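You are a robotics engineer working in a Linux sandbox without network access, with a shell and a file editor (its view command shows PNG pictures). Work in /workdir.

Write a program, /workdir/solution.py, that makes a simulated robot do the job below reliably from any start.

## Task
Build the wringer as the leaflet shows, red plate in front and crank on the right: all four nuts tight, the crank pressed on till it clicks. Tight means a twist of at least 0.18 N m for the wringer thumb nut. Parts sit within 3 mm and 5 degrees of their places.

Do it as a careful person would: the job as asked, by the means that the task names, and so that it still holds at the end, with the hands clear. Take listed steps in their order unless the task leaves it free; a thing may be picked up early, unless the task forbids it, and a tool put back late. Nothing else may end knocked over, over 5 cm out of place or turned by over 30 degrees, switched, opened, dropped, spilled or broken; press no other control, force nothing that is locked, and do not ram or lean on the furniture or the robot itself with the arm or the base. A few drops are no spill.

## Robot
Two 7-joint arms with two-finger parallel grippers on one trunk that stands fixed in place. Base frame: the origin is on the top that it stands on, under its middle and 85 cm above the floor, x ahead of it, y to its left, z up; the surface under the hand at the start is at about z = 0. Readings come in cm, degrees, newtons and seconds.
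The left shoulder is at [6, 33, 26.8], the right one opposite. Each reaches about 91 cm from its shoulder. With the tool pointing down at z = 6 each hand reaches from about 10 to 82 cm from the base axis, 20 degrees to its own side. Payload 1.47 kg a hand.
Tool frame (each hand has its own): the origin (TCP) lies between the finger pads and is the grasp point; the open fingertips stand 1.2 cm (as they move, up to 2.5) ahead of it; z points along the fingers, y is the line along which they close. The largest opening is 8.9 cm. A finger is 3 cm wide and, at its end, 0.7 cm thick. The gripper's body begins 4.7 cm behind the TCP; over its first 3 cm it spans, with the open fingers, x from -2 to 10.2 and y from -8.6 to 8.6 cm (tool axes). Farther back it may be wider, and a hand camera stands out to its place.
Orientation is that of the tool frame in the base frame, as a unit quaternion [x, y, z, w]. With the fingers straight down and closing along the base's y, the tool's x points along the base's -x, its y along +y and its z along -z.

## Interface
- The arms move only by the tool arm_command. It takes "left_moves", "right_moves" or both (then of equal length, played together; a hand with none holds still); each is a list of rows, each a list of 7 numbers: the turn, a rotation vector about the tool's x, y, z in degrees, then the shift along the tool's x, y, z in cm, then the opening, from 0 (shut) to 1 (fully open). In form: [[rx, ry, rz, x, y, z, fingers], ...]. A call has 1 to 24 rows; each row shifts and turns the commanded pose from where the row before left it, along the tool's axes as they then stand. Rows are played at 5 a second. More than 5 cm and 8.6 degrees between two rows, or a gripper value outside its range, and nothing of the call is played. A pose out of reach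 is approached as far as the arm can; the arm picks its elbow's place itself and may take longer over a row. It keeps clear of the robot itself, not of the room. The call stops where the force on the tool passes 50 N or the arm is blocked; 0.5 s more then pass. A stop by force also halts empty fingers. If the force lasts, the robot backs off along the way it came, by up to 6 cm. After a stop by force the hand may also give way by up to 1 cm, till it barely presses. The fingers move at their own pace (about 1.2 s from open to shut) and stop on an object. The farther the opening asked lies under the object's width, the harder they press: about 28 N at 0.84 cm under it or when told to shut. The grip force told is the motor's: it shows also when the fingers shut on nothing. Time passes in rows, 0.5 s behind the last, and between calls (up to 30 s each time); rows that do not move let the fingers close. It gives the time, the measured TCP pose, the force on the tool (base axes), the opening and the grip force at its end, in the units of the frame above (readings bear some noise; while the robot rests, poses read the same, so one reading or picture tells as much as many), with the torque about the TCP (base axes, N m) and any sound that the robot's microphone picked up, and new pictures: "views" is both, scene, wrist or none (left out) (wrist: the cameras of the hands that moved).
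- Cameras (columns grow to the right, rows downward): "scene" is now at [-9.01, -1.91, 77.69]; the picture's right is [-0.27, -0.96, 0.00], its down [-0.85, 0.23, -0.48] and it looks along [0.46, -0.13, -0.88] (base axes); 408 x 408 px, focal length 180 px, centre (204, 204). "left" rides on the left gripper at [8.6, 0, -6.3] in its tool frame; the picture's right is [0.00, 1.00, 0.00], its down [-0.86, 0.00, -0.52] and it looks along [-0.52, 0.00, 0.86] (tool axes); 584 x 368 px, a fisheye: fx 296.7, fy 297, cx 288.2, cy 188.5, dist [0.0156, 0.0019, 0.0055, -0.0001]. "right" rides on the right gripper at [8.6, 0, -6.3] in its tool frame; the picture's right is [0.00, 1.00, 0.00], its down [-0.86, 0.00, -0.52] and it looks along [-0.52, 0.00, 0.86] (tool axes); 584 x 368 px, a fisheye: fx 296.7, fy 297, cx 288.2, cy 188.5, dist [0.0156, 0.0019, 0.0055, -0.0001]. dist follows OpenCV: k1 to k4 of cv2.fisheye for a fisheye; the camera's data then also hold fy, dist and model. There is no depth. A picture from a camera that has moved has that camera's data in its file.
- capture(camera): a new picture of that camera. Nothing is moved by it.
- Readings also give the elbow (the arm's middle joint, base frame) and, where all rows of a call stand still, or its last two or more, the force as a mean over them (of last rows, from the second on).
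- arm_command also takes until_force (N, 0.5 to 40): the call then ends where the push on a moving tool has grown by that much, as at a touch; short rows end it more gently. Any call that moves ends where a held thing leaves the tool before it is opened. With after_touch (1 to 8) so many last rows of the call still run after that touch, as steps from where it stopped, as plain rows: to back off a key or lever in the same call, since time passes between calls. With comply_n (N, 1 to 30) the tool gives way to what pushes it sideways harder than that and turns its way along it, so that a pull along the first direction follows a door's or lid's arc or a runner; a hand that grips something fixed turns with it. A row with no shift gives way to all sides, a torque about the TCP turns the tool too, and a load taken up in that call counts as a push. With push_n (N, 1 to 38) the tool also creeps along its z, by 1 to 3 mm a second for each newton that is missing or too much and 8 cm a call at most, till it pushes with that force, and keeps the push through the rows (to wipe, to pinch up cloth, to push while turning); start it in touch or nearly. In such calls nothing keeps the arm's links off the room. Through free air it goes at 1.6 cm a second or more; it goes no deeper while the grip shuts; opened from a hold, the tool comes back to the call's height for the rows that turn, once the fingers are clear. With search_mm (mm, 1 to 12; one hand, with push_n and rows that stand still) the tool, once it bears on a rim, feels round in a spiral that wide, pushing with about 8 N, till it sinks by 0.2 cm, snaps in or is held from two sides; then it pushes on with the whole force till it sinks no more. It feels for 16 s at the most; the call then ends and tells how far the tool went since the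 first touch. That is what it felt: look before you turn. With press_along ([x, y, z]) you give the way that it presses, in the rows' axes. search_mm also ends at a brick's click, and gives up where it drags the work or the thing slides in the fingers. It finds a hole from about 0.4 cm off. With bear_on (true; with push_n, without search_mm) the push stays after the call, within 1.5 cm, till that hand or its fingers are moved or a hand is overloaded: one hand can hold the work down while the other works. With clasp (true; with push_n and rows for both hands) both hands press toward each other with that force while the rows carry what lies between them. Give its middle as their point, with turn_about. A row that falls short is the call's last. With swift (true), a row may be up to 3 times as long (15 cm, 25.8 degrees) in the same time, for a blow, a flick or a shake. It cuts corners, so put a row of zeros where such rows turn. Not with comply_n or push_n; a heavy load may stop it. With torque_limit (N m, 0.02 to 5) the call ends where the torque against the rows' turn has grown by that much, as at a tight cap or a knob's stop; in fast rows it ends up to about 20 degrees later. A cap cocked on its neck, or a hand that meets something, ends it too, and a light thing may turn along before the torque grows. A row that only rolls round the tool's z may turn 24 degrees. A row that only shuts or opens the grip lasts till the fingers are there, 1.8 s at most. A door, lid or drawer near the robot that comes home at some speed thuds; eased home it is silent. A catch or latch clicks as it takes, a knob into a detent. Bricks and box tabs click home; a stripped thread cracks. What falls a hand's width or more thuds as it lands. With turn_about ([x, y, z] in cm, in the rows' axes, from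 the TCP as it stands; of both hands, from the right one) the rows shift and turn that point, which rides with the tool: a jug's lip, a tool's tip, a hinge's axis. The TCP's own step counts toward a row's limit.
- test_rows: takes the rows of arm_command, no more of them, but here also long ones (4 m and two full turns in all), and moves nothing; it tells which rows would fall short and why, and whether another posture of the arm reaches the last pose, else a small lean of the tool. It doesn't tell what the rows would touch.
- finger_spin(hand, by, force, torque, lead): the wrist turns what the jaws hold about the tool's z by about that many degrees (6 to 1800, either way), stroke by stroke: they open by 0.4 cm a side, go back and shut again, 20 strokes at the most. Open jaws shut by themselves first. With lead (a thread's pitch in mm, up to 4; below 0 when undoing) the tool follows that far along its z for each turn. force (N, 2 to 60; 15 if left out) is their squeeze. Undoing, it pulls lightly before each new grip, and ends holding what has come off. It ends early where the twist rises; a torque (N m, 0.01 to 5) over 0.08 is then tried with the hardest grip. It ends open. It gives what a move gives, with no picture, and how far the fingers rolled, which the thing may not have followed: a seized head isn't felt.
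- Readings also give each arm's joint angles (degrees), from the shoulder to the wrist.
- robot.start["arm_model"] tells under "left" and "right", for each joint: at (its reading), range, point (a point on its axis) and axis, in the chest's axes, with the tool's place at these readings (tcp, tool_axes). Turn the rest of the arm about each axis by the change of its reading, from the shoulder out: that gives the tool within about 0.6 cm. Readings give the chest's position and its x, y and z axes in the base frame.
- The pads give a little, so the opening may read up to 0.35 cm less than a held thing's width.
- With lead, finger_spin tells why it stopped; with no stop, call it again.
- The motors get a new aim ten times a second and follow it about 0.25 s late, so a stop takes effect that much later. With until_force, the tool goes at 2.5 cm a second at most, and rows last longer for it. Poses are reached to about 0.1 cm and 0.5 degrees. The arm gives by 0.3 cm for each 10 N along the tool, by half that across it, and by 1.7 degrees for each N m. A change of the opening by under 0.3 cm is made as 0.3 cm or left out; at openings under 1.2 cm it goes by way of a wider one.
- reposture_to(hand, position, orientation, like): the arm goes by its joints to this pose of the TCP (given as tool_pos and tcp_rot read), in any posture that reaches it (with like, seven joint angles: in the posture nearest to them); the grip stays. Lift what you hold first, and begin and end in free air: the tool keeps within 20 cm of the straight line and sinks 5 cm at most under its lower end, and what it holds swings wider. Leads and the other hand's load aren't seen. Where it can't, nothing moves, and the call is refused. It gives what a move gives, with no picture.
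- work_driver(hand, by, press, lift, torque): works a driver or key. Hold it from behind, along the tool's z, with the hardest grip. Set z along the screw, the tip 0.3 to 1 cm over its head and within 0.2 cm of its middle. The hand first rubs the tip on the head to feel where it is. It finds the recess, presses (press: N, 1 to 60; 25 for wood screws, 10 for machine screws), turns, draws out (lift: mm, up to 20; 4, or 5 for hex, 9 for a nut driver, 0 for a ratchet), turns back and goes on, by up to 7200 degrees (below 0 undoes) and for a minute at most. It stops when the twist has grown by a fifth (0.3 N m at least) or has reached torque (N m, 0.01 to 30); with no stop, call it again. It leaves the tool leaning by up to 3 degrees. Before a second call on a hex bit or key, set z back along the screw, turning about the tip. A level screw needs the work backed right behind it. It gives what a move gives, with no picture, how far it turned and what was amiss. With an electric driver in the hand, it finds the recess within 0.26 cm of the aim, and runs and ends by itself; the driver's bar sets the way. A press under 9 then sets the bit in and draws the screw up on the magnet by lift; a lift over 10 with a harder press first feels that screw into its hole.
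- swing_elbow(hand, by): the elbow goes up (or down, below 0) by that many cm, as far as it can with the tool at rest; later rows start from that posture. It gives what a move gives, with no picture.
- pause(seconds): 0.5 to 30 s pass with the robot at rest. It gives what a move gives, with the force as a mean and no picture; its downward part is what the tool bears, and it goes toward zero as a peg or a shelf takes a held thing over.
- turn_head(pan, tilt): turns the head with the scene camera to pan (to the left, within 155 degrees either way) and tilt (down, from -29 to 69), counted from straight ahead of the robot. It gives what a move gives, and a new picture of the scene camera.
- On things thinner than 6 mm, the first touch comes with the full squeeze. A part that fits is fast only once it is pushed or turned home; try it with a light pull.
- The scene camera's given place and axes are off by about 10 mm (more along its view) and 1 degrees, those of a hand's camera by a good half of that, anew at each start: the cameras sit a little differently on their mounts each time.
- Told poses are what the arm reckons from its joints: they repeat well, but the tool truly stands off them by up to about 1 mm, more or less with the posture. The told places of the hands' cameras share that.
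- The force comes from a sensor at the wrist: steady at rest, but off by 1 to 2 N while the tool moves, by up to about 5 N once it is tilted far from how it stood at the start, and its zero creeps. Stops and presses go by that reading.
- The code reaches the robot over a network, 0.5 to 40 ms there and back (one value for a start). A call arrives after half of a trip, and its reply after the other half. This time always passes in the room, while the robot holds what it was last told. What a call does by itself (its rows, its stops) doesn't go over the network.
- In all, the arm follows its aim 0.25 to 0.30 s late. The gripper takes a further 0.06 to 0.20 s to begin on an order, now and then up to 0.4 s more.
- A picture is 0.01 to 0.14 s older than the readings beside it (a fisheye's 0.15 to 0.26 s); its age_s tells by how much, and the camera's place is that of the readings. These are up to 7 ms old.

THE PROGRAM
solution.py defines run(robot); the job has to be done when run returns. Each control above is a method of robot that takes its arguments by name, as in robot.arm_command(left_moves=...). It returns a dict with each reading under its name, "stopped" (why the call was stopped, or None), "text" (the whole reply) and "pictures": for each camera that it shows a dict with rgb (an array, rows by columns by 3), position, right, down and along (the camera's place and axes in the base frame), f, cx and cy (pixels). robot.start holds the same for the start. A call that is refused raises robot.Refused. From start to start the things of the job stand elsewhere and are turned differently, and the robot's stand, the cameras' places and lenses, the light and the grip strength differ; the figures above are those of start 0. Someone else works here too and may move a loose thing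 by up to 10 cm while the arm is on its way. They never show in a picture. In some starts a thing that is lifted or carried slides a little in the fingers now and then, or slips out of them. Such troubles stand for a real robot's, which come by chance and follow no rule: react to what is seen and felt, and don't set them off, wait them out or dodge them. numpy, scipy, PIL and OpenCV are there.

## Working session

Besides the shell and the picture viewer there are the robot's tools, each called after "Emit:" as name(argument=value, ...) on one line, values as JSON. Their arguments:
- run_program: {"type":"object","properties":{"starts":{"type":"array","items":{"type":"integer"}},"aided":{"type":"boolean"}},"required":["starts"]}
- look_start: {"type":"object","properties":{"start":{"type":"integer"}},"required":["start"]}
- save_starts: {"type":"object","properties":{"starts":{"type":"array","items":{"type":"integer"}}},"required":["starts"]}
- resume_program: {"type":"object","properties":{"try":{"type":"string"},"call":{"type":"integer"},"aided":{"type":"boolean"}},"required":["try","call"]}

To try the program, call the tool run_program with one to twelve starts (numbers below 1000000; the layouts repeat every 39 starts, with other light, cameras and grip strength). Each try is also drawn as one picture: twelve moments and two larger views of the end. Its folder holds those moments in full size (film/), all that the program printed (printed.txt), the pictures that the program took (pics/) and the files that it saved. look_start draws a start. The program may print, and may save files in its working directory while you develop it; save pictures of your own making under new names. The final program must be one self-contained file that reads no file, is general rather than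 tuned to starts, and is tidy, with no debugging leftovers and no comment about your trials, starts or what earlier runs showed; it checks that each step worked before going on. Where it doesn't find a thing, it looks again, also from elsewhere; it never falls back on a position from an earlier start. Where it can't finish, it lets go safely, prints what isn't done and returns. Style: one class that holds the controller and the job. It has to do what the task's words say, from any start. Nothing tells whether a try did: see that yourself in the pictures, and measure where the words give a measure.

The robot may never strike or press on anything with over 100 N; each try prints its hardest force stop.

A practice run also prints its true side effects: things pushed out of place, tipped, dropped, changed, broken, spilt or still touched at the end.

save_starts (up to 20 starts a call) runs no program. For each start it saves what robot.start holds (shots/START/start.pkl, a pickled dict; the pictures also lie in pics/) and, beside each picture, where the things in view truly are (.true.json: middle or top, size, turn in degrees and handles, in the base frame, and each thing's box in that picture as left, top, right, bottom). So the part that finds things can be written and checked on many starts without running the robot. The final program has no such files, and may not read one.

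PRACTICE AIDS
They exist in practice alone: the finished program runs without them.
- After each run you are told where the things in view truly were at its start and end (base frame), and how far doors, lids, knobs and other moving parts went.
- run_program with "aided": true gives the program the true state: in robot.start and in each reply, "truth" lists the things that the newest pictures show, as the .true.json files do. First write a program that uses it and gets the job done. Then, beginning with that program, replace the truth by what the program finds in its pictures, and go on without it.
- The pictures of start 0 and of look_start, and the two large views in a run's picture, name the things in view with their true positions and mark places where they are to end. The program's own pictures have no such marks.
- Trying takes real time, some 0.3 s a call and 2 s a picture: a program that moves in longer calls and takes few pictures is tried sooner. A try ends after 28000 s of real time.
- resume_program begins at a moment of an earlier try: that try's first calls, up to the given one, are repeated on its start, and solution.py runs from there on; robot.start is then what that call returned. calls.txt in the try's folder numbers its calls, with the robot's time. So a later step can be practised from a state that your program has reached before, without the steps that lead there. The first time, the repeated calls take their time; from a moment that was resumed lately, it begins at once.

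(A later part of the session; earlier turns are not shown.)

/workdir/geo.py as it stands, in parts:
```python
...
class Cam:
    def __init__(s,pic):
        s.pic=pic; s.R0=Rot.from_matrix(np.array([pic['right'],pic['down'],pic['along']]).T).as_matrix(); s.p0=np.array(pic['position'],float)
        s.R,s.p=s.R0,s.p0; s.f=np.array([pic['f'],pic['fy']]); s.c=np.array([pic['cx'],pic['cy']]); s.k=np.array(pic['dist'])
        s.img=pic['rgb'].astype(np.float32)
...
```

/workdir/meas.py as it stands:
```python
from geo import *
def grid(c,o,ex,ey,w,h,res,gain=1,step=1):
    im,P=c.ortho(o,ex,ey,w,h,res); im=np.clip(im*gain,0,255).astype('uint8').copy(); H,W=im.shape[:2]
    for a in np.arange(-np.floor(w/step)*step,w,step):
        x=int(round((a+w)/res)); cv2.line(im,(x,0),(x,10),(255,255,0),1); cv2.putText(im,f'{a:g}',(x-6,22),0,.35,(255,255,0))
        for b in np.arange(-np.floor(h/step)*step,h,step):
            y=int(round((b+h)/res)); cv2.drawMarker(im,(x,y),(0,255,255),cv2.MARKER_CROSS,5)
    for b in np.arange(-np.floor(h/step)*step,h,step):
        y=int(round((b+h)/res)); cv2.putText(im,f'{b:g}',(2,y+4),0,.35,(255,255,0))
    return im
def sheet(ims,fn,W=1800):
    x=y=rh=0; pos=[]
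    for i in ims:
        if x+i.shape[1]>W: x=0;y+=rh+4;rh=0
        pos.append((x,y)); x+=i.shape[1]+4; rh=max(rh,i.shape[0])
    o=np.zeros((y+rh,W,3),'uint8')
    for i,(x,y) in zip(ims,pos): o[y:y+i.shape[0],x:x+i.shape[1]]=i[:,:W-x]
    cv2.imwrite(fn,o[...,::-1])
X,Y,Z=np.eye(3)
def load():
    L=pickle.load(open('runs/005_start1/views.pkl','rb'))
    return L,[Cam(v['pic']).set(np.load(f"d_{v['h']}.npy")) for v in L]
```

View /workdir/v/a.png

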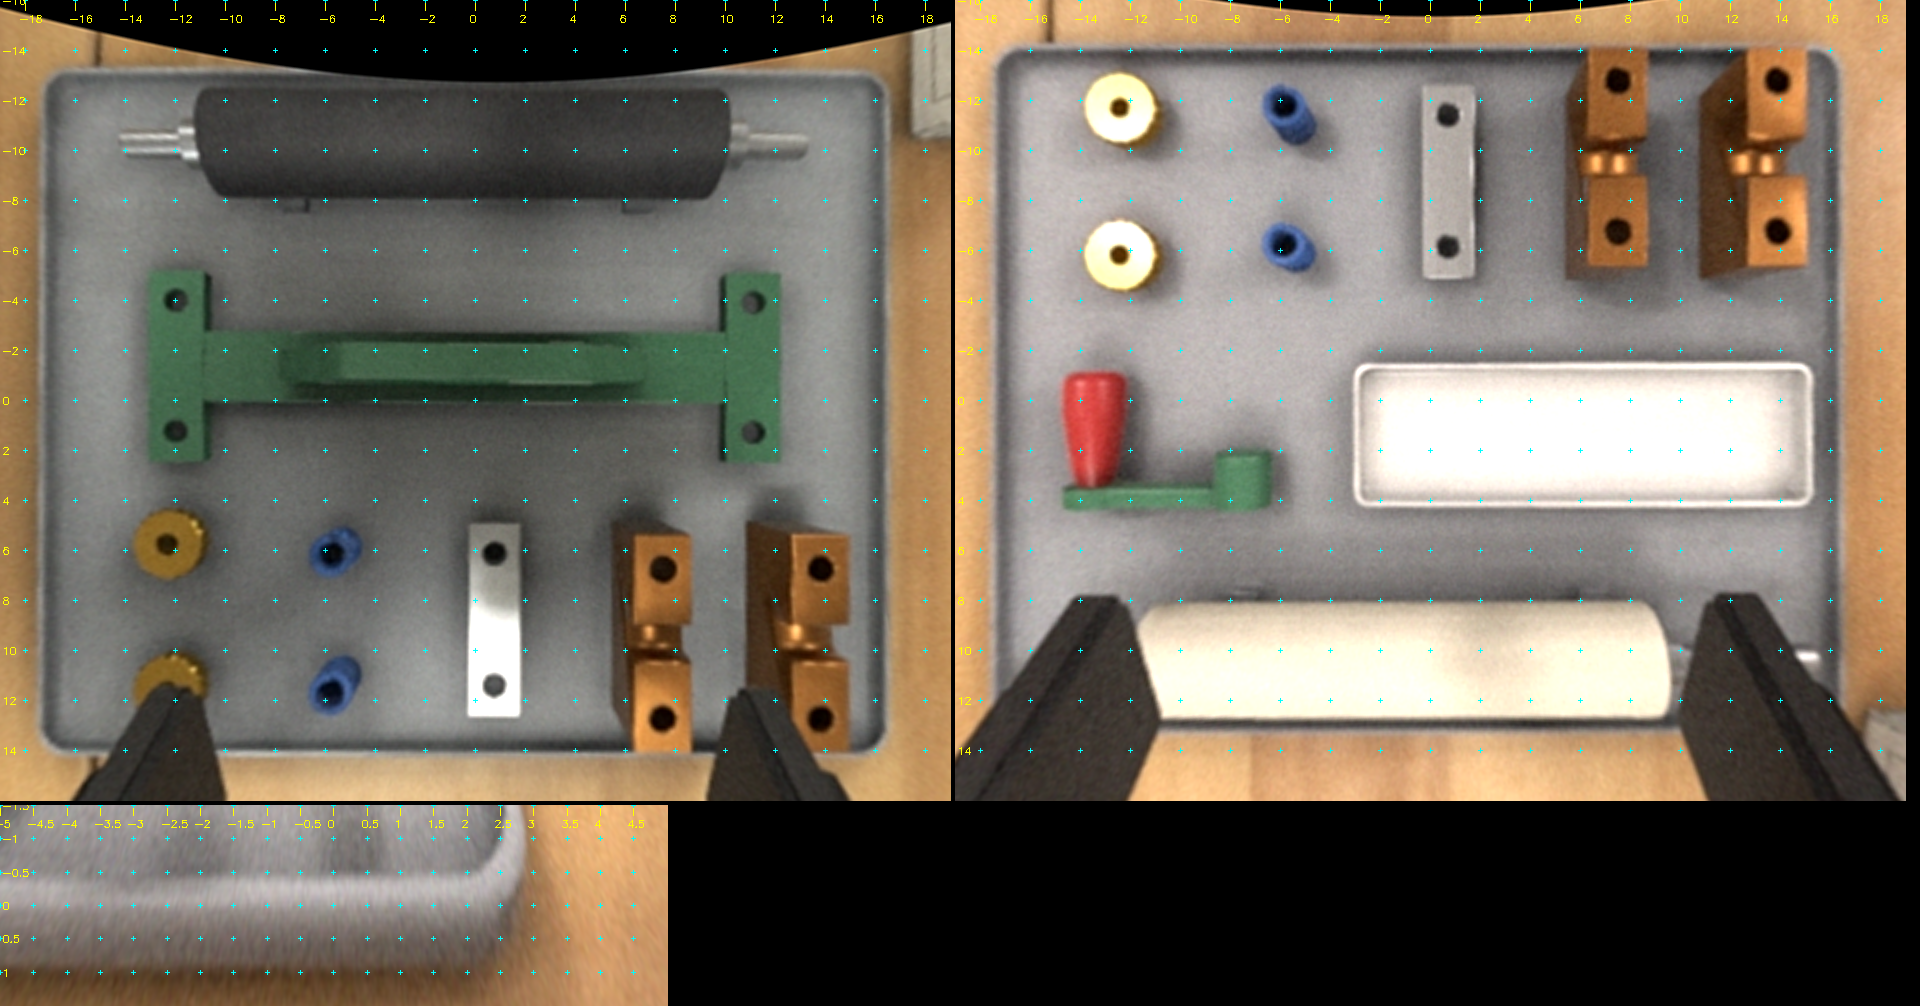

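```bash
mkdir -p /workdir/src; cd /workdir; cat > src/a_head.py <<'E'
"""Builds the table wringer with two arms. Lengths are in cm, angles in degrees, forces in N."""
from types import SimpleNamespace

import cv2
import numpy as np
from scipy.ndimage import gaussian_filter1d, maximum_filter
from scipy.optimize import least_squares
from scipy.spatial.transform import Rotation

X, Y, Z = np.eye(3)
HANDS = ("left", "right")
SIDE = {"left": 1, "right": -1}
OTHER = {"left": "right", "right": "left"}


def frame(at=(0, 0, 0), x=0, y=0, z=0):
    """A pose: turned about x, then y, then z, and put at a point."""
    pose = np.eye(4)
    pose[:3, :3] = Rotation.from_euler("xyz", [x, y, z], degrees=True).as_matrix()
    pose[:3, 3] = at
    return pose


def inverse(pose):
    return np.linalg.inv(pose)


def carried(pose, points):
    return np.asarray(points, float) @ pose[:3, :3].T + pose[:3, 3]


def turn(rotvec):
    return Rotation.from_rotvec(rotvec, degrees=True).as_matrix()


def turn_between(a, b):
    """The rotation vector, in base axes, that takes pose a to pose b."""
    return Rotation.from_matrix(b[:3, :3] @ a[:3, :3].T).as_rotvec(degrees=True)


def heading(vector):
    return np.degrees(np.arctan2(vector[1], vector[0]))


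def ramp(value, low, high):
    return np.clip((value - low) / (high - low), 0, 1)


def box(at, size, tint=None):
    """A solid of a shape. Only solids with a tint are looked for in pictures."""
    return SimpleNamespace(round=False, pose=frame(at), half=np.array(size) / 2, tint=tint)


def rod(at, radius, length, tint=None, along_y=False, taper=0.0):
    return SimpleNamespace(round=True, pose=frame(at, x=90 * along_y), tint=tint, taper=taper,
                           half=np.array([radius, radius, length / 2]))


def shape(solids, holes=(), bore=0.46):
    return SimpleNamespace(solids=solids, holes=np.array(holes, float).reshape(-1, 3), bore=bore)


def roller(tint, drive):
    solids = [rod((0, 0, 0), 1.9, 19, tint, True), rod((0, 0, 0), 0.8, 20.8, "metal", True),
              rod((0, -drive / 2, 0), 0.45, 25.6 + drive, "metal", True)]
    return shape(solids + [rod((0, -13.65, 0), 0.75, 0.5, "metal", True)] * (drive > 0))


# Every part is described as it sits in the finished wringer: x to the back, y to the left, z up.
POST_X, POST_Y, POST_TOP = 2.6, 11.5, 15.6
POSTS = [(x, y) for x in (-POST_X, POST_X) for y in (-POST_Y, POST_Y)]
SHAPES = {
    "bed": shape([box((0, 0, 1), (11, 27, 2), "green"), box((-4.45, 0, 2), (1.5, 11, 0.08), "red")]
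                 + [rod((x, y, 7.75), 0.4, 11.5) for x, y in POSTS]
                 + [rod((x, y, 14.5), 0.4, 2.0, "metal") for x, y in POSTS]),
    "pan": shape([box((0, 0, 0.55), (5.6, 18, 1.1), "white")]),
    "block": shape([box((0, 0, 1.95), (7.6, 2, 3.9), "copper")], [(-2.6, 0, 3.9), (2.6, 0, 3.9)]),
    "black roller": roller("black", 0),
    "cream roller": roller("cream", 2.7),
    "plate": shape([box((0, 0, 0.5), (7.6, 2, 1), "steel")], [(-2.6, 0, 1), (2.6, 0, 1)]),
    "spring": shape([rod((0, 0, 1.07), 0.82, 2.1, "blue")], [(0, 0, 2.08)], 0.5),
    "bridge": shape([box((0, y, 0.4), (7.6, 2.2, 0.8), "green") for y in (-POST_Y, POST_Y)]
                    + [box((0, 0, 0.38), (2.8, 21, 0.76), "green"), box((0, 0, 1.5), (1.2, 9, 1.8), "green")],
                    [(x, y, 0.8) for x, y in POSTS]),
    "nut": shape([rod((0, 0, 0.7), 1.32, 1.4, "brass")], [(0, 0, 1.4)], 0.39),
    "crank": shape([rod((0, -1.1, 0), 1.08, 2.2, "green", True), box((0, -0.4, -3), (1.3, 0.8, 4.4), "green"),
                    rod((0, -0.4, -6), 1.05, 0.8, "green", True),
                    rod((0, -3.05, -6), 0.98, 4.5, "red", True, 0.28)]),
}
TRAY_FLOOR = 0.4
E
cat > src/b_vision.py <<'E'
    # ---------------------------------------------------------------- pictures

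    def make_view(self, hand, picture, tool, gap):
        told = frame(picture["position"])
        axes = np.array([picture["right"], picture["down"], picture["along"]], float).T
        told[:3, :3] = Rotation.from_matrix(axes).as_matrix()
        view = SimpleNamespace(
            hand=hand, told=told, tool=tool, fingers=self.finger_solids(tool, gap), tints={},
            focal=np.array([picture["f"], picture["fy"]]), centre=np.array([picture["cx"], picture["cy"]]),
            lens=np.array(picture["dist"]), raw=np.asarray(picture["rgb"], np.float32))
        if hand not in self.balance:
            self.balance[hand] = self.grey_balance(view.raw)
        view.image = view.raw * self.balance[hand]
        view.size = np.array(view.raw.shape[1::-1])
        self.mount_view(view, self.mount[hand])
        return view

    @staticmethod
    def mount_view(view, mount):
        """Corrects the told camera pose by a turn and a shift on its mount and a lift."""
        view.axes = view.told[:3, :3] @ turn(mount[:3])
        view.eye = carried(view.told, mount[3:6]) + mount[6] * Z

    @staticmethod
    def grey_balance(image):
        """Channel gains that make the commonest dull colour beside the wood (the tray) grey."""
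        rgb = cv2.blur(image, (7, 7)).reshape(-1, 3) + 5
        rgb = rgb[(rgb.min(1) > 50) & (rgb.max(1) < 240)]
        chroma = np.log(rgb[:, :2] / rgb[:, 1:])

        def commonest(values):
            counts, us, vs = np.histogram2d(*values.T, bins=80, range=[[-0.8, 0.8]] * 2)
            i, j = np.unravel_index(cv2.GaussianBlur(counts, (0, 0), 1).argmax(), counts.shape)
            return np.array([us[i], vs[j]]) + 0.01

        first = commonest(chroma)
        apart = np.abs(chroma - first).sum(1) > 0.3
        second = commonest(chroma[apart & (chroma[:, 0] > -0.2)])
        a, b = min(first, second, key=lambda c: np.abs(c).sum())
        gains = np.exp([-a, 0, b])
        return (gains / gains.mean()).astype(np.float32)

    @staticmethod
    def project(view, points):
        q = (np.asarray(points, float) - view.eye) @ view.axes
        off = np.hypot(q[..., 0], q[..., 1]) + 1e-12
        angle = np.arctan2(off, q[..., 2])
        bent = angle * np.polyval([*view.lens[::-1], 1], angle ** 2)
        return q[..., :2] * (bent / off)[..., None] * view.focal + view.centre

    @staticmethod
    def in_picture(view, pixels, margin=3):
        return ((pixels >= margin) & (pixels <= view.size - 1 - margin)).all(-1)

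    @staticmethod
    def sample(image, pixels):
        pixels = pixels.astype(np.float32)
        return cv2.remap(image, pixels[..., 0], pixels[..., 1], cv2.INTER_LINEAR, borderMode=cv2.BORDER_REPLICATE)

    @staticmethod
    def tint_map(view, tint):
        """How much each pixel looks like a material, from 0 to 1."""
        if tint not in view.tints:
            rgb = cv2.GaussianBlur(view.image, (0, 0), 1.0) + 5
            a, b = np.log(rgb[..., 0] / rgb[..., 1]), np.log(rgb[..., 1] / rgb[..., 2])
            level = rgb.mean(2)
            light = np.log(level / np.median(level[view.size[1] // 4:, view.size[0] // 4:-view.size[0] // 4]))
            dull = ramp(np.abs(a) + np.abs(b), 0.4, 0.25)
            glare = ramp(view.raw.max(2), 235, 252)
            view.tints[tint] = {
                "green": lambda: ramp(a, -0.08, -0.2) * ramp(b, -0.1, 0.02),
                "blue": lambda: ramp(b, -0.15, -0.3),
                "red": lambda: ramp(a - b, 0.15, 0.35) * ramp(a, 0.25, 0.4),
                "copper": lambda: np.maximum(ramp(a, 0.2, 0.33) * ramp(b, 0.25, 0.4), glare * ramp(b, 0.15, 0.3)),
                "brass": lambda: np.maximum(ramp(b - a, 0.25, 0.4) * ramp(a, -0.1, 0), glare),
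                "steel": lambda: np.maximum(dull, glare),
                "black": lambda: dull * ramp(light, -0.2, -0.5),
                "white": lambda: dull * ramp(light, 0.1, 0.35),
                "cream": lambda: dull * ramp(light, 0.05, 0.3),
            }[tint]().astype(np.float32)
        return view.tints[tint]

    # ---------------------------------------------------------------- shapes in pictures

    @staticmethod
    def tip_reach(gap):
        """How far the fingertips stand ahead of the TCP at this opening."""
        return 2.53 - 0.024 * (gap - 1.7) ** 2

    def finger_solids(self, tool, gap):
        tip = self.tip_reach(gap)
        pieces = ((3.0, 0.7, 0.0, 1.2), (3.0, 1.4, 1.2, 3.6), (2.8, 2.6, 3.6, 4.8), (2.0, 4.2, 4.8, 8.0))
        return [(tool, box((0, side * (gap + thick) / 2, tip - (near + far) / 2), (width, thick, far - near)))
                for side in (-1, 1) for width, thick, near, far in pieces]

    @staticmethod
    def solids_of(things):
        return [(thing.pose, solid) for thing in things for solid in SHAPES[thing.name].solids]

    @staticmethod
    def hidden(eye, points, solids, grow):
        """Which of the points lie behind or within the solids, each grown by a margin."""
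        out = np.zeros(len(points), bool)
        for pose, solid in solids:
            local = inverse(pose @ solid.pose)
            start, half = carried(local, eye), np.maximum(solid.half + grow, 1e-3)
            way = carried(local, points) - start
            way[np.abs(way) < 1e-9] = 1e-9
            ends = np.stack([(-half - start) / way, (half - start) / way])
            enter, leave = ends.min(0), ends.max(0)
            if solid.round:
                square = (way[:, :2] ** 2).sum(1)
                middle = -(way[:, :2] @ start[:2]) / square
                room = middle ** 2 - (start[:2] @ start[:2] - half[0] ** 2) / square
                chord = np.where(room > 0, np.sqrt(np.abs(room)), -1e9)
                enter[:, 0], leave[:, 0] = middle - chord, middle + chord
            out |= np.maximum(enter.max(1), 0) < np.minimum(leave.min(1), 1)
        return out

    @staticmethod
    def outline(name, eye, step):
        """Points along a shape's edges as seen from the eye (its own frame), their directions, and
        a label: the number of the solid, or -1 on a hole's rim."""
        points, tangents, labels = [], [], []

        def line(pose, a, b, label):
            count = max(2, int(np.linalg.norm(b - a) / step))
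            points.append(carried(pose, a + np.outer((np.arange(count) + 0.5) / count, b - a)))
            tangents.append(np.tile(pose[:3, :3] @ (b - a) / np.linalg.norm(b - a), (count, 1)))
            labels.append(np.full(count, label))

        def ring(pose, height, radius, label):
            angle = np.linspace(0, 2 * np.pi, max(16, int(7 * radius / step)), endpoint=False)
            spokes = np.outer(np.cos(angle), X) + np.outer(np.sin(angle), Y)
            points.append(carried(pose, radius * spokes + height * Z))
            tangents.append(np.cross(Z, spokes) @ pose[:3, :3].T)
            labels.append(np.full(len(angle), label))

        part = SHAPES[name]
        for label, solid in enumerate(part.solids):
            half = solid.half
            if solid.tint and solid.round:
                seen_from = carried(inverse(solid.pose), eye)
                graze = np.arccos(min(1, half[0] / np.hypot(*seen_from[:2])))
                low, high = half[0] - solid.taper, half[0] + solid.taper
                for angle in np.arctan2(seen_from[1], seen_from[0]) + np.array([-graze, graze]):
                    spoke = np.cos(angle) * X + np.sin(angle) * Y
                    line(solid.pose, low * spoke - half[2] * Z, high * spoke + half[2] * Z, label)
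                ring(solid.pose, -half[2], low, label)
                ring(solid.pose, half[2], high, label)
            elif solid.tint:
                for axis in np.flatnonzero(half > 0.2):
                    for u, v in ((-1, -1), (-1, 1), (1, -1), (1, 1)):
                        corner = half * np.roll([1, u, v], axis)
                        line(solid.pose, corner * np.roll([-1, 1, 1], axis), corner, label)
        for hole in part.holes:
            ring(frame(hole), 0, part.bore, -1)
        return np.concatenate(points), np.concatenate(tangents), np.concatenate(labels)

    def visible_outline(self, view, name, pose, around):
        eye = carried(inverse(pose), view.eye)
        step = 3.5 * np.linalg.norm(eye) / view.focal[0]
        local, tangents, labels = self.outline(name, eye, step)
        points = carried(pose, local)
        own = [(pose, solid) for solid in SHAPES[name].solids]
        keep = self.in_picture(view, self.project(view, points))
        keep &= ~self.hidden(view.eye, points, own, -0.03)
        keep &= ~self.hidden(view.eye, points, view.fingers, 0.12)
        keep &= ~self.hidden(view.eye, points, self.solids_of(around), -0.03)
        return local[keep], tangents[keep], labels[keep]

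    def edge_profiles(self, view, pixels, along, is_hole, reach):
        """The contrast across each outline point, at half-pixel offsets. Changes of hue count more
        than changes of light, and a hole's rim has to be dark inside."""
        across = along[:, ::-1] * [-1, 1]
        offsets = np.arange(-reach - 3, reach + 3.1, 0.5)
        grid = pixels[:, None] + offsets[:, None] * across[:, None]
        colours = sum(self.sample(view.image, grid + s * along[:, None]) for s in (-1.1, 0, 1.1)) / 3
        slope = gaussian_filter1d(colours, 1.6, axis=1, order=1) * 2
        base = gaussian_filter1d(colours, 3, axis=1) + 10
        base /= np.linalg.norm(base, axis=2, keepdims=True)
        light = (slope * base).sum(2)
        hue = (slope ** 2).sum(2) - light ** 2
        contrast = np.where(is_hole[:, None], np.maximum(light, 0), np.sqrt(light ** 2 + 4 * np.abs(hue)))
        contrast /= np.linalg.norm(colours, axis=2).mean(1, keepdims=True) + 40
        left, middle, right = contrast[:, 4:-6], contrast[:, 5:-5], contrast[:, 6:-4]
        peak = (middle >= left) & (middle > right)
        where = offsets[5:-5] + 0.25 * (right - left) / np.maximum(2 * middle - left - right, 1e-9) * peak
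        return across, where, middle * peak

    def fit(self, view, name, start, spread, around=(), reach=5.0, axes=np.eye(3), pivot=None):
        """Moves a shape from a start pose till its outline lies on the picture's edges. The spread
        tells how far it may shift along and turn about the given axes."""
        pivot = start[:3, 3] if pivot is None else pivot
        spread = np.array(spread, float)

        def moved(change):
            pose = start.copy()
            spin = turn(axes @ change[3:])
            pose[:3, :3] = spin @ start[:3, :3]
            pose[:3, 3] = pivot + spin @ (start[:3, 3] - pivot) + axes @ change[:3]
            return pose

        change = np.zeros(6)
        found = SimpleNamespace(name=name, pose=start, change=change, edges=0.0, holes=0.0, tint=0.0, count=0)
        for width in (reach, max(2.5, reach / 2), 2.5, 2.0):
            pose = moved(change)
            local, tangents, labels = self.visible_outline(view, name, pose, around)
            if len(local) < 8:
                return found
            pixels = self.project(view, carried(pose, local))
            along = self.project(view, carried(pose, local + 0.01 * tangents)) - pixels
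            along /= np.linalg.norm(along, axis=1, keepdims=True) + 1e-12
            across, where, strength = self.edge_profiles(view, pixels, along, labels < 0, np.ceil(width))
            slopes = np.stack([((self.project(view, carried(moved(change + 0.01 * e), local)) - pixels)
                                * across).sum(1) / 0.01 for e in np.eye(6)], 1)
            step, rows = np.zeros(6), np.arange(len(local))
            for trust in width * np.array([0.7, 0.5, 0.35, 0.25, 0.25]):
                miss = where - (slopes @ step)[:, None]
                best = (np.sqrt(strength) * np.exp(-0.25 * (miss / trust) ** 2)).argmax(1)
                miss, sharp = miss[rows, best], strength[rows, best]
                weight = ramp(sharp, 0.01, 0.06) * np.where(labels < 0, 4, 1) / (1 + (miss / trust) ** 2) ** 2
                normal = slopes.T @ (slopes * weight[:, None]) + np.diag(spread ** -2)
                step += np.linalg.solve(normal, slopes.T @ (weight * miss) - (change + step) / spread ** 2)
            change = change + step
        met = (np.abs(miss) < 1.2) & (sharp > 0.02)
        found.pose, found.change, found.count = moved(change), change, len(local)
        found.edges = met.mean()
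        found.holes = met[labels < 0].mean() if (labels < 0).any() else 0.0
        found.tint = self.tint_share(view, name, found.pose, around)
        found.debug = (pixels, across, miss + 0 * sharp, sharp, labels, local)
        return found

    def tint_share(self, view, name, pose, around):
        """The share of a shape's picture that has the colour it should have (of its worst colour)."""
        spots = np.stack(np.meshgrid(*[np.linspace(-0.65, 0.65, 4)] * 3), -1).reshape(-1, 3)
        values = {}
        for solid in SHAPES[name].solids:
            if solid.tint not in (None, "metal"):
                points = carried(pose @ solid.pose, spots * solid.half)
                pixels = self.project(view, points)
                keep = self.in_picture(view, pixels)
                keep &= ~self.hidden(view.eye, points, view.fingers + self.solids_of(around), 0.05)
                if keep.any():
                    seen = self.sample(self.tint_map(view, solid.tint), pixels[keep][None])[0]
                    values.setdefault(solid.tint, []).extend(seen)
        return min((np.mean(v) for v in values.values()), default=0.0)
E
cat > dev.py <<'E'
# offline helpers
import numpy as np, cv2, pickle, glob, importlib, types, sys
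np.set_printoptions(precision=3,suppress=True,linewidth=200)
def build(files=None):
    import os
    fs=sorted(glob.glob('/workdir/src/*.py'))
    src=''
    for f in fs:
        if f.endswith('b_vision.py') and not any(x.endswith('a_init.py') for x in fs): src+='\n\nclass WringerBuilder:\n'
        src+=open(f).read()
    return src
def module():
    m=types.ModuleType('sol'); exec(compile(build(),'sol','exec'),m.__dict__); return m
def blank(m):
    w=m.WringerBuilder.__new__(m.WringerBuilder); w.balance={}; w.mount={h:np.zeros(7) for h in m.HANDS}; w.things=[]; w.built=[]; return w
def draw(view,fits,sc=3,crop=None,gain=1.0):
    im=cv2.resize(np.clip(view.image*gain,0,255).astype('uint8'),None,fx=sc,fy=sc,interpolation=cv2.INTER_CUBIC)
    allp=[]
    for f in fits:
        if not hasattr(f,'debug'): continue
        px,ac,miss,sharp,lab,_=f.debug; allp.append(px)
        for p,m,s in zip(px,miss,sharp):
            c=(0,255,0) if abs(m)<.5 and s>.02 else (255,255,0) if abs(m)<1.2 and s>.02 else (255,0,255)
            cv2.circle(im,tuple(int(v*8) for v in (p+.5)*sc-.5),8,c,-1,cv2.LINE_AA,3)
    if crop and allp:
        p=np.concatenate(allp); a=np.maximum(p.min(0)-crop,0).astype(int)*sc; b=(p.max(0)+crop).astype(int)*sc; im=im[a[1]:b[1],a[0]:b[0]]
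    return np.ascontiguousarray(im[::-1,::-1])
from meas import sheet
E
cat > t1.py <<'E'
from dev import *
m=module(); w=blank(m); F=m.frame; NS=m.SimpleNamespace
L=pickle.load(open('runs/005_start1/views.pkl','rb'))
for h in m.HANDS: w.mount[h]=np.r_[np.load(f'd_{h}.npy'),.085]
def V(v):
    T=F(v['p']);T[:3,:3]=v['R']; return w.make_view(v['h'],v['pic'],T,v['gap'])
vs=[V(v) for v in L]; print(w.balance)
REST=[.5,.5,.02,.1,.1,3]
items=[('bed',F((32.1,-12.6,0)),[30,31,32,33,34,35,43]),('pan',F((43,-47.7,.4),z=90),[11,12,14,15,17,18]),('block',F((43.5,-57.7,.4),z=90),[11,12,14,15,17,18,27]),
('plate',F((37.7,-57.7,.4),z=90),[11,12,14,15,17,18]),('spring',F((31.5,-55,.4)),[11,12,14,15,17,18,23]),('nut',F((25,-54.7,.4)),[11,12,14,15,17,18,28]),
('cream roller',F((35.9,-39.5,2.5),z=90),[11,12,14,15,17,18,24]),('black roller',F((36.5,7.5,2.5),z=90),[0,1,3,6,7,43,44]),('bridge',F((36.5,15.7,.4),z=90),[0,1,3,4,6,7,43,44]),('crank',F((29.7,-44.9,1.5),y=90),[11,12,14,15,17,18,22,29])]
ims=[]
for n,T,idx in items:
    for i in idx:
        f=w.fit(vs[i],n,T,REST); print(f'{n:13s}',i,f.change[[0,1,2,5]],f'e{f.edges:.2f} h{f.holes:.2f} t{f.tint:.2f} n{f.count}')
        if i in (idx[3],idx[-1]) or i==30: ims.append(draw(vs[i],[f],2 if n in('bed','pan','cream roller','black roller','bridge') else 4,8))
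ims.sort(key=lambda i:-i.shape[0]); sheet(ims,'v/a.png',2000)
E
time python3 t1.py
```

```text
{'left': array([0.997, 0.987, 1.017], dtype=float32), 'right': array([0.977, 1.007, 1.017], dtype=float32)}
bed           30 [-0.004  0.097  0.003  0.245] e0.86 h0.00 t0.70 n357
bed           31 [ 0.02  -0.039 -0.001  0.353] e0.82 h0.00 t0.66 n380
bed           32 [ 0.024 -0.003 -0.002  0.24 ] e0.92 h0.00 t0.68 n260
bed           33 [ 0.026 -0.034 -0.014  0.157] e0.90 h0.00 t0.74 n360
bed           34 [ 0.045 -0.006 -0.018  0.182] e0.81 h0.00 t0.74 n435
bed           35 [ 0.09   0.009 -0.015  0.314] e0.82 h0.00 t0.84 n414
bed           43 [ 0.102 -0.044 -0.003  0.335] e0.88 h0.00 t0.49 n195
pan           11 [ 0.028 -0.045  0.004 -0.065] e0.95 h0.00 t1.00 n185
pan           12 [-0.044  0.008  0.006 -0.058] e0.90 h0.00 t0.99 n186
pan           14 [-0.021  0.013  0.004 -0.251] e0.77 h0.00 t0.99 n167
pan           15 [ 0.003  0.009  0.015 -0.175] e0.95 h0.00 t1.00 n228
pan           17 [0.04  0.02  0.004 0.203] e0.93 h0.00 t1.00 n160
pan           18 [-0.004  0.028  0.007  0.052] e0.96 h0.00 t0.90 n136
block         11 [ 0.07  -0.018 -0.002  0.336] e0.91 h1.00 t0.94 n137
block         12 [ 0.053  0.028 -0.003 -0.112] e0.94 h1.00 t1.00 n125
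block         14 [ 0.02   0.014 -0.003 -0.172] e0.82 h1.00 t0.97 n143
block         15 [ 0.016  0.021 -0.003 -0.   ] e0.89 h1.00 t0.92 n161
block         17 [-0.007  0.016 -0.003 -0.015] e0.90 h1.00 t0.98 n140
block         18 [0.037 0.024 0.    0.276] e0.86 h1.00 t0.96 n165
block         27 [-0.034  0.034 -0.009 -0.377] e0.92 h1.00 t0.95 n193
plate         11 [ 0.036 -0.014 -0.001 -0.299] e0.91 h1.00 t1.00 n114
plate         12 [ 0.016  0.024 -0.001  0.133] e0.95 h1.00 t1.00 n113
plate         14 [ 0.     0.036 -0.001 -0.291] e0.97 h1.00 t1.00 n120
plate         15 [-0.011  0.013 -0.001 -0.18 ] e0.94 h1.00 t1.00 n136
plate         17 [-0.003  0.01  -0.001 -0.057] e0.95 h1.00 t1.00 n110
plate         18 [0.017 0.023 0.002 0.079] e0.96 h1.00 t1.00 n135
spring        11 [ 0.057  0.022 -0.     0.   ] e0.89 h0.00 t0.97 n35
spring        12 [ 0.     0.043 -0.     0.   ] e0.76 h0.00 t0.98 n38
spring        14 [ 0.033 -0.04  -0.     0.   ] e0.89 h0.00 t0.96 n35
spring        15 [-0.039 -0.016 -0.     0.   ] e0.98 h0.00 t0.98 n44
spring        17 [-0.13  -0.025 -0.     0.   ] e0.57 h0.00 t0.97 n35
spring        18 [-0.022  0.001 -0.001  0.   ] e0.93 h0.00 t0.98 n40
spring        23 [ 0.071 -0.14  -0.     0.   ] e0.75 h0.00 t0.94 n52
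nut           11 [ 0.011 -0.019 -0.001  0.001] e0.79 h1.00 t0.43 n58
nut           12 [ 0.019  0.023 -0.001  0.001] e0.89 h1.00 t0.96 n65
nut           14 [-0.008  0.013 -0.001  0.001] e0.83 h1.00 t0.88 n59
nut           15 [-0.041  0.004 -0.001  0.001] e0.79 h1.00 t0.81 n67
nut           17 [-0.023  0.037 -0.001  0.   ] e0.83 h1.00 t0.88 n53
nut           18 [-0.018  0.014 -0.001  0.001] e0.82 h1.00 t0.85 n65
nut           28 [-0.044  0.052 -0.002 -0.   ] e0.68 h0.79 t0.78 n136
cream roller  11 [ 0.127  0.038 -0.001  0.017] e0.84 h0.00 t0.97 n248
cream roller  12 [0.086 0.061 0.002 0.16 ] e0.78 h0.00 t0.92 n267
cream roller  14 [ 0.021  0.068 -0.001 -0.039] e0.81 h0.00 t0.83 n216
cream roller  15 [-0.125  0.057  0.006 -0.125] e0.96 h0.00 t0.90 n142
cream roller  17 [-0.075  0.056  0.001 -0.226] e0.80 h0.00 t0.94 n247
cream roller  18 [-0.131  0.064  0.003 -0.262] e0.80 h0.00 t0.72 n221
cream roller  24 [-0.03   0.016  0.016 -0.009] e0.77 h0.00 t0.89 n283
black roller  0 [ 0.286 -0.076  0.     0.022] e0.85 h0.00 t1.00 n161
black roller  1 [ 0.278 -0.05  -0.     0.162] e0.83 h0.00 t1.00 n216
black roller  3 [-0.083 -0.021 -0.002  0.445] e0.75 h0.00 t1.00 n232
black roller  6 [-0.041 -0.068  0.002  0.188] e0.78 h0.00 t1.00 n203
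black roller  7 [-0.054 -0.05  -0.002  0.366] e0.87 h0.00 t1.00 n171
black roller  43 [ 0.086 -0.055 -0.003  0.41 ] e0.74 h0.00 t1.00 n230
black roller  44 [ 0.034 -0.066 -0.014  0.459] e0.72 h0.00 t0.99 n271
bridge        0 [ 0.097 -0.06   0.002  0.115] e0.92 h1.00 t0.97 n441
bridge        1 [ 0.11  -0.03  -0.014  0.05 ] e0.91 h0.97 t0.96 n456
bridge        3 [ 0.088 -0.037 -0.001  0.123] e0.87 h1.00 t0.78 n441
bridge        4 [ 0.073 -0.036 -0.006  0.158] e0.90 h1.00 t0.95 n542
bridge        6 [ 0.103 -0.036 -0.003  0.15 ] e0.92 h1.00 t0.96 n430
bridge        7 [ 0.088 -0.032  0.002  0.156] e0.91 h1.00 t0.95 n534
bridge        43 [ 0.085 -0.056 -0.002  0.155] e0.92 h0.98 t1.00 n532
bridge        44 [ 0.073 -0.112 -0.013  0.24 ] e0.87 h1.00 t0.95 n524
crank         11 [ 0.204 -0.07  -0.001 -0.238] e0.65 h0.00 t0.95 n141
crank         12 [ 0.008 -0.056 -0.001 -0.268] e0.58 h0.00 t0.95 n154
crank         14 [-0.033  0.002 -0.001  1.794] e0.71 h0.00 t0.73 n117
crank         15 [ 0.013 -0.047 -0.002 -0.438] e0.64 h0.00 t0.94 n168
crank         17 [ 0.075 -0.047 -0.001  0.523] e0.72 h0.00 t0.86 n125
crank         18 [ 0.004 -0.046 -0.001 -0.06 ] e0.60 h0.00 t0.92 n160
crank         22 [ 0.033 -0.099 -0.008  0.154] e0.50 h0.00 t0.93 n388
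crank         29 [ 0.112  0.091 -0.006  0.886] e0.52 h0.00 t0.79 n286
real	0m3.102s
user	0m2.811s
sys	0m0.437s
```

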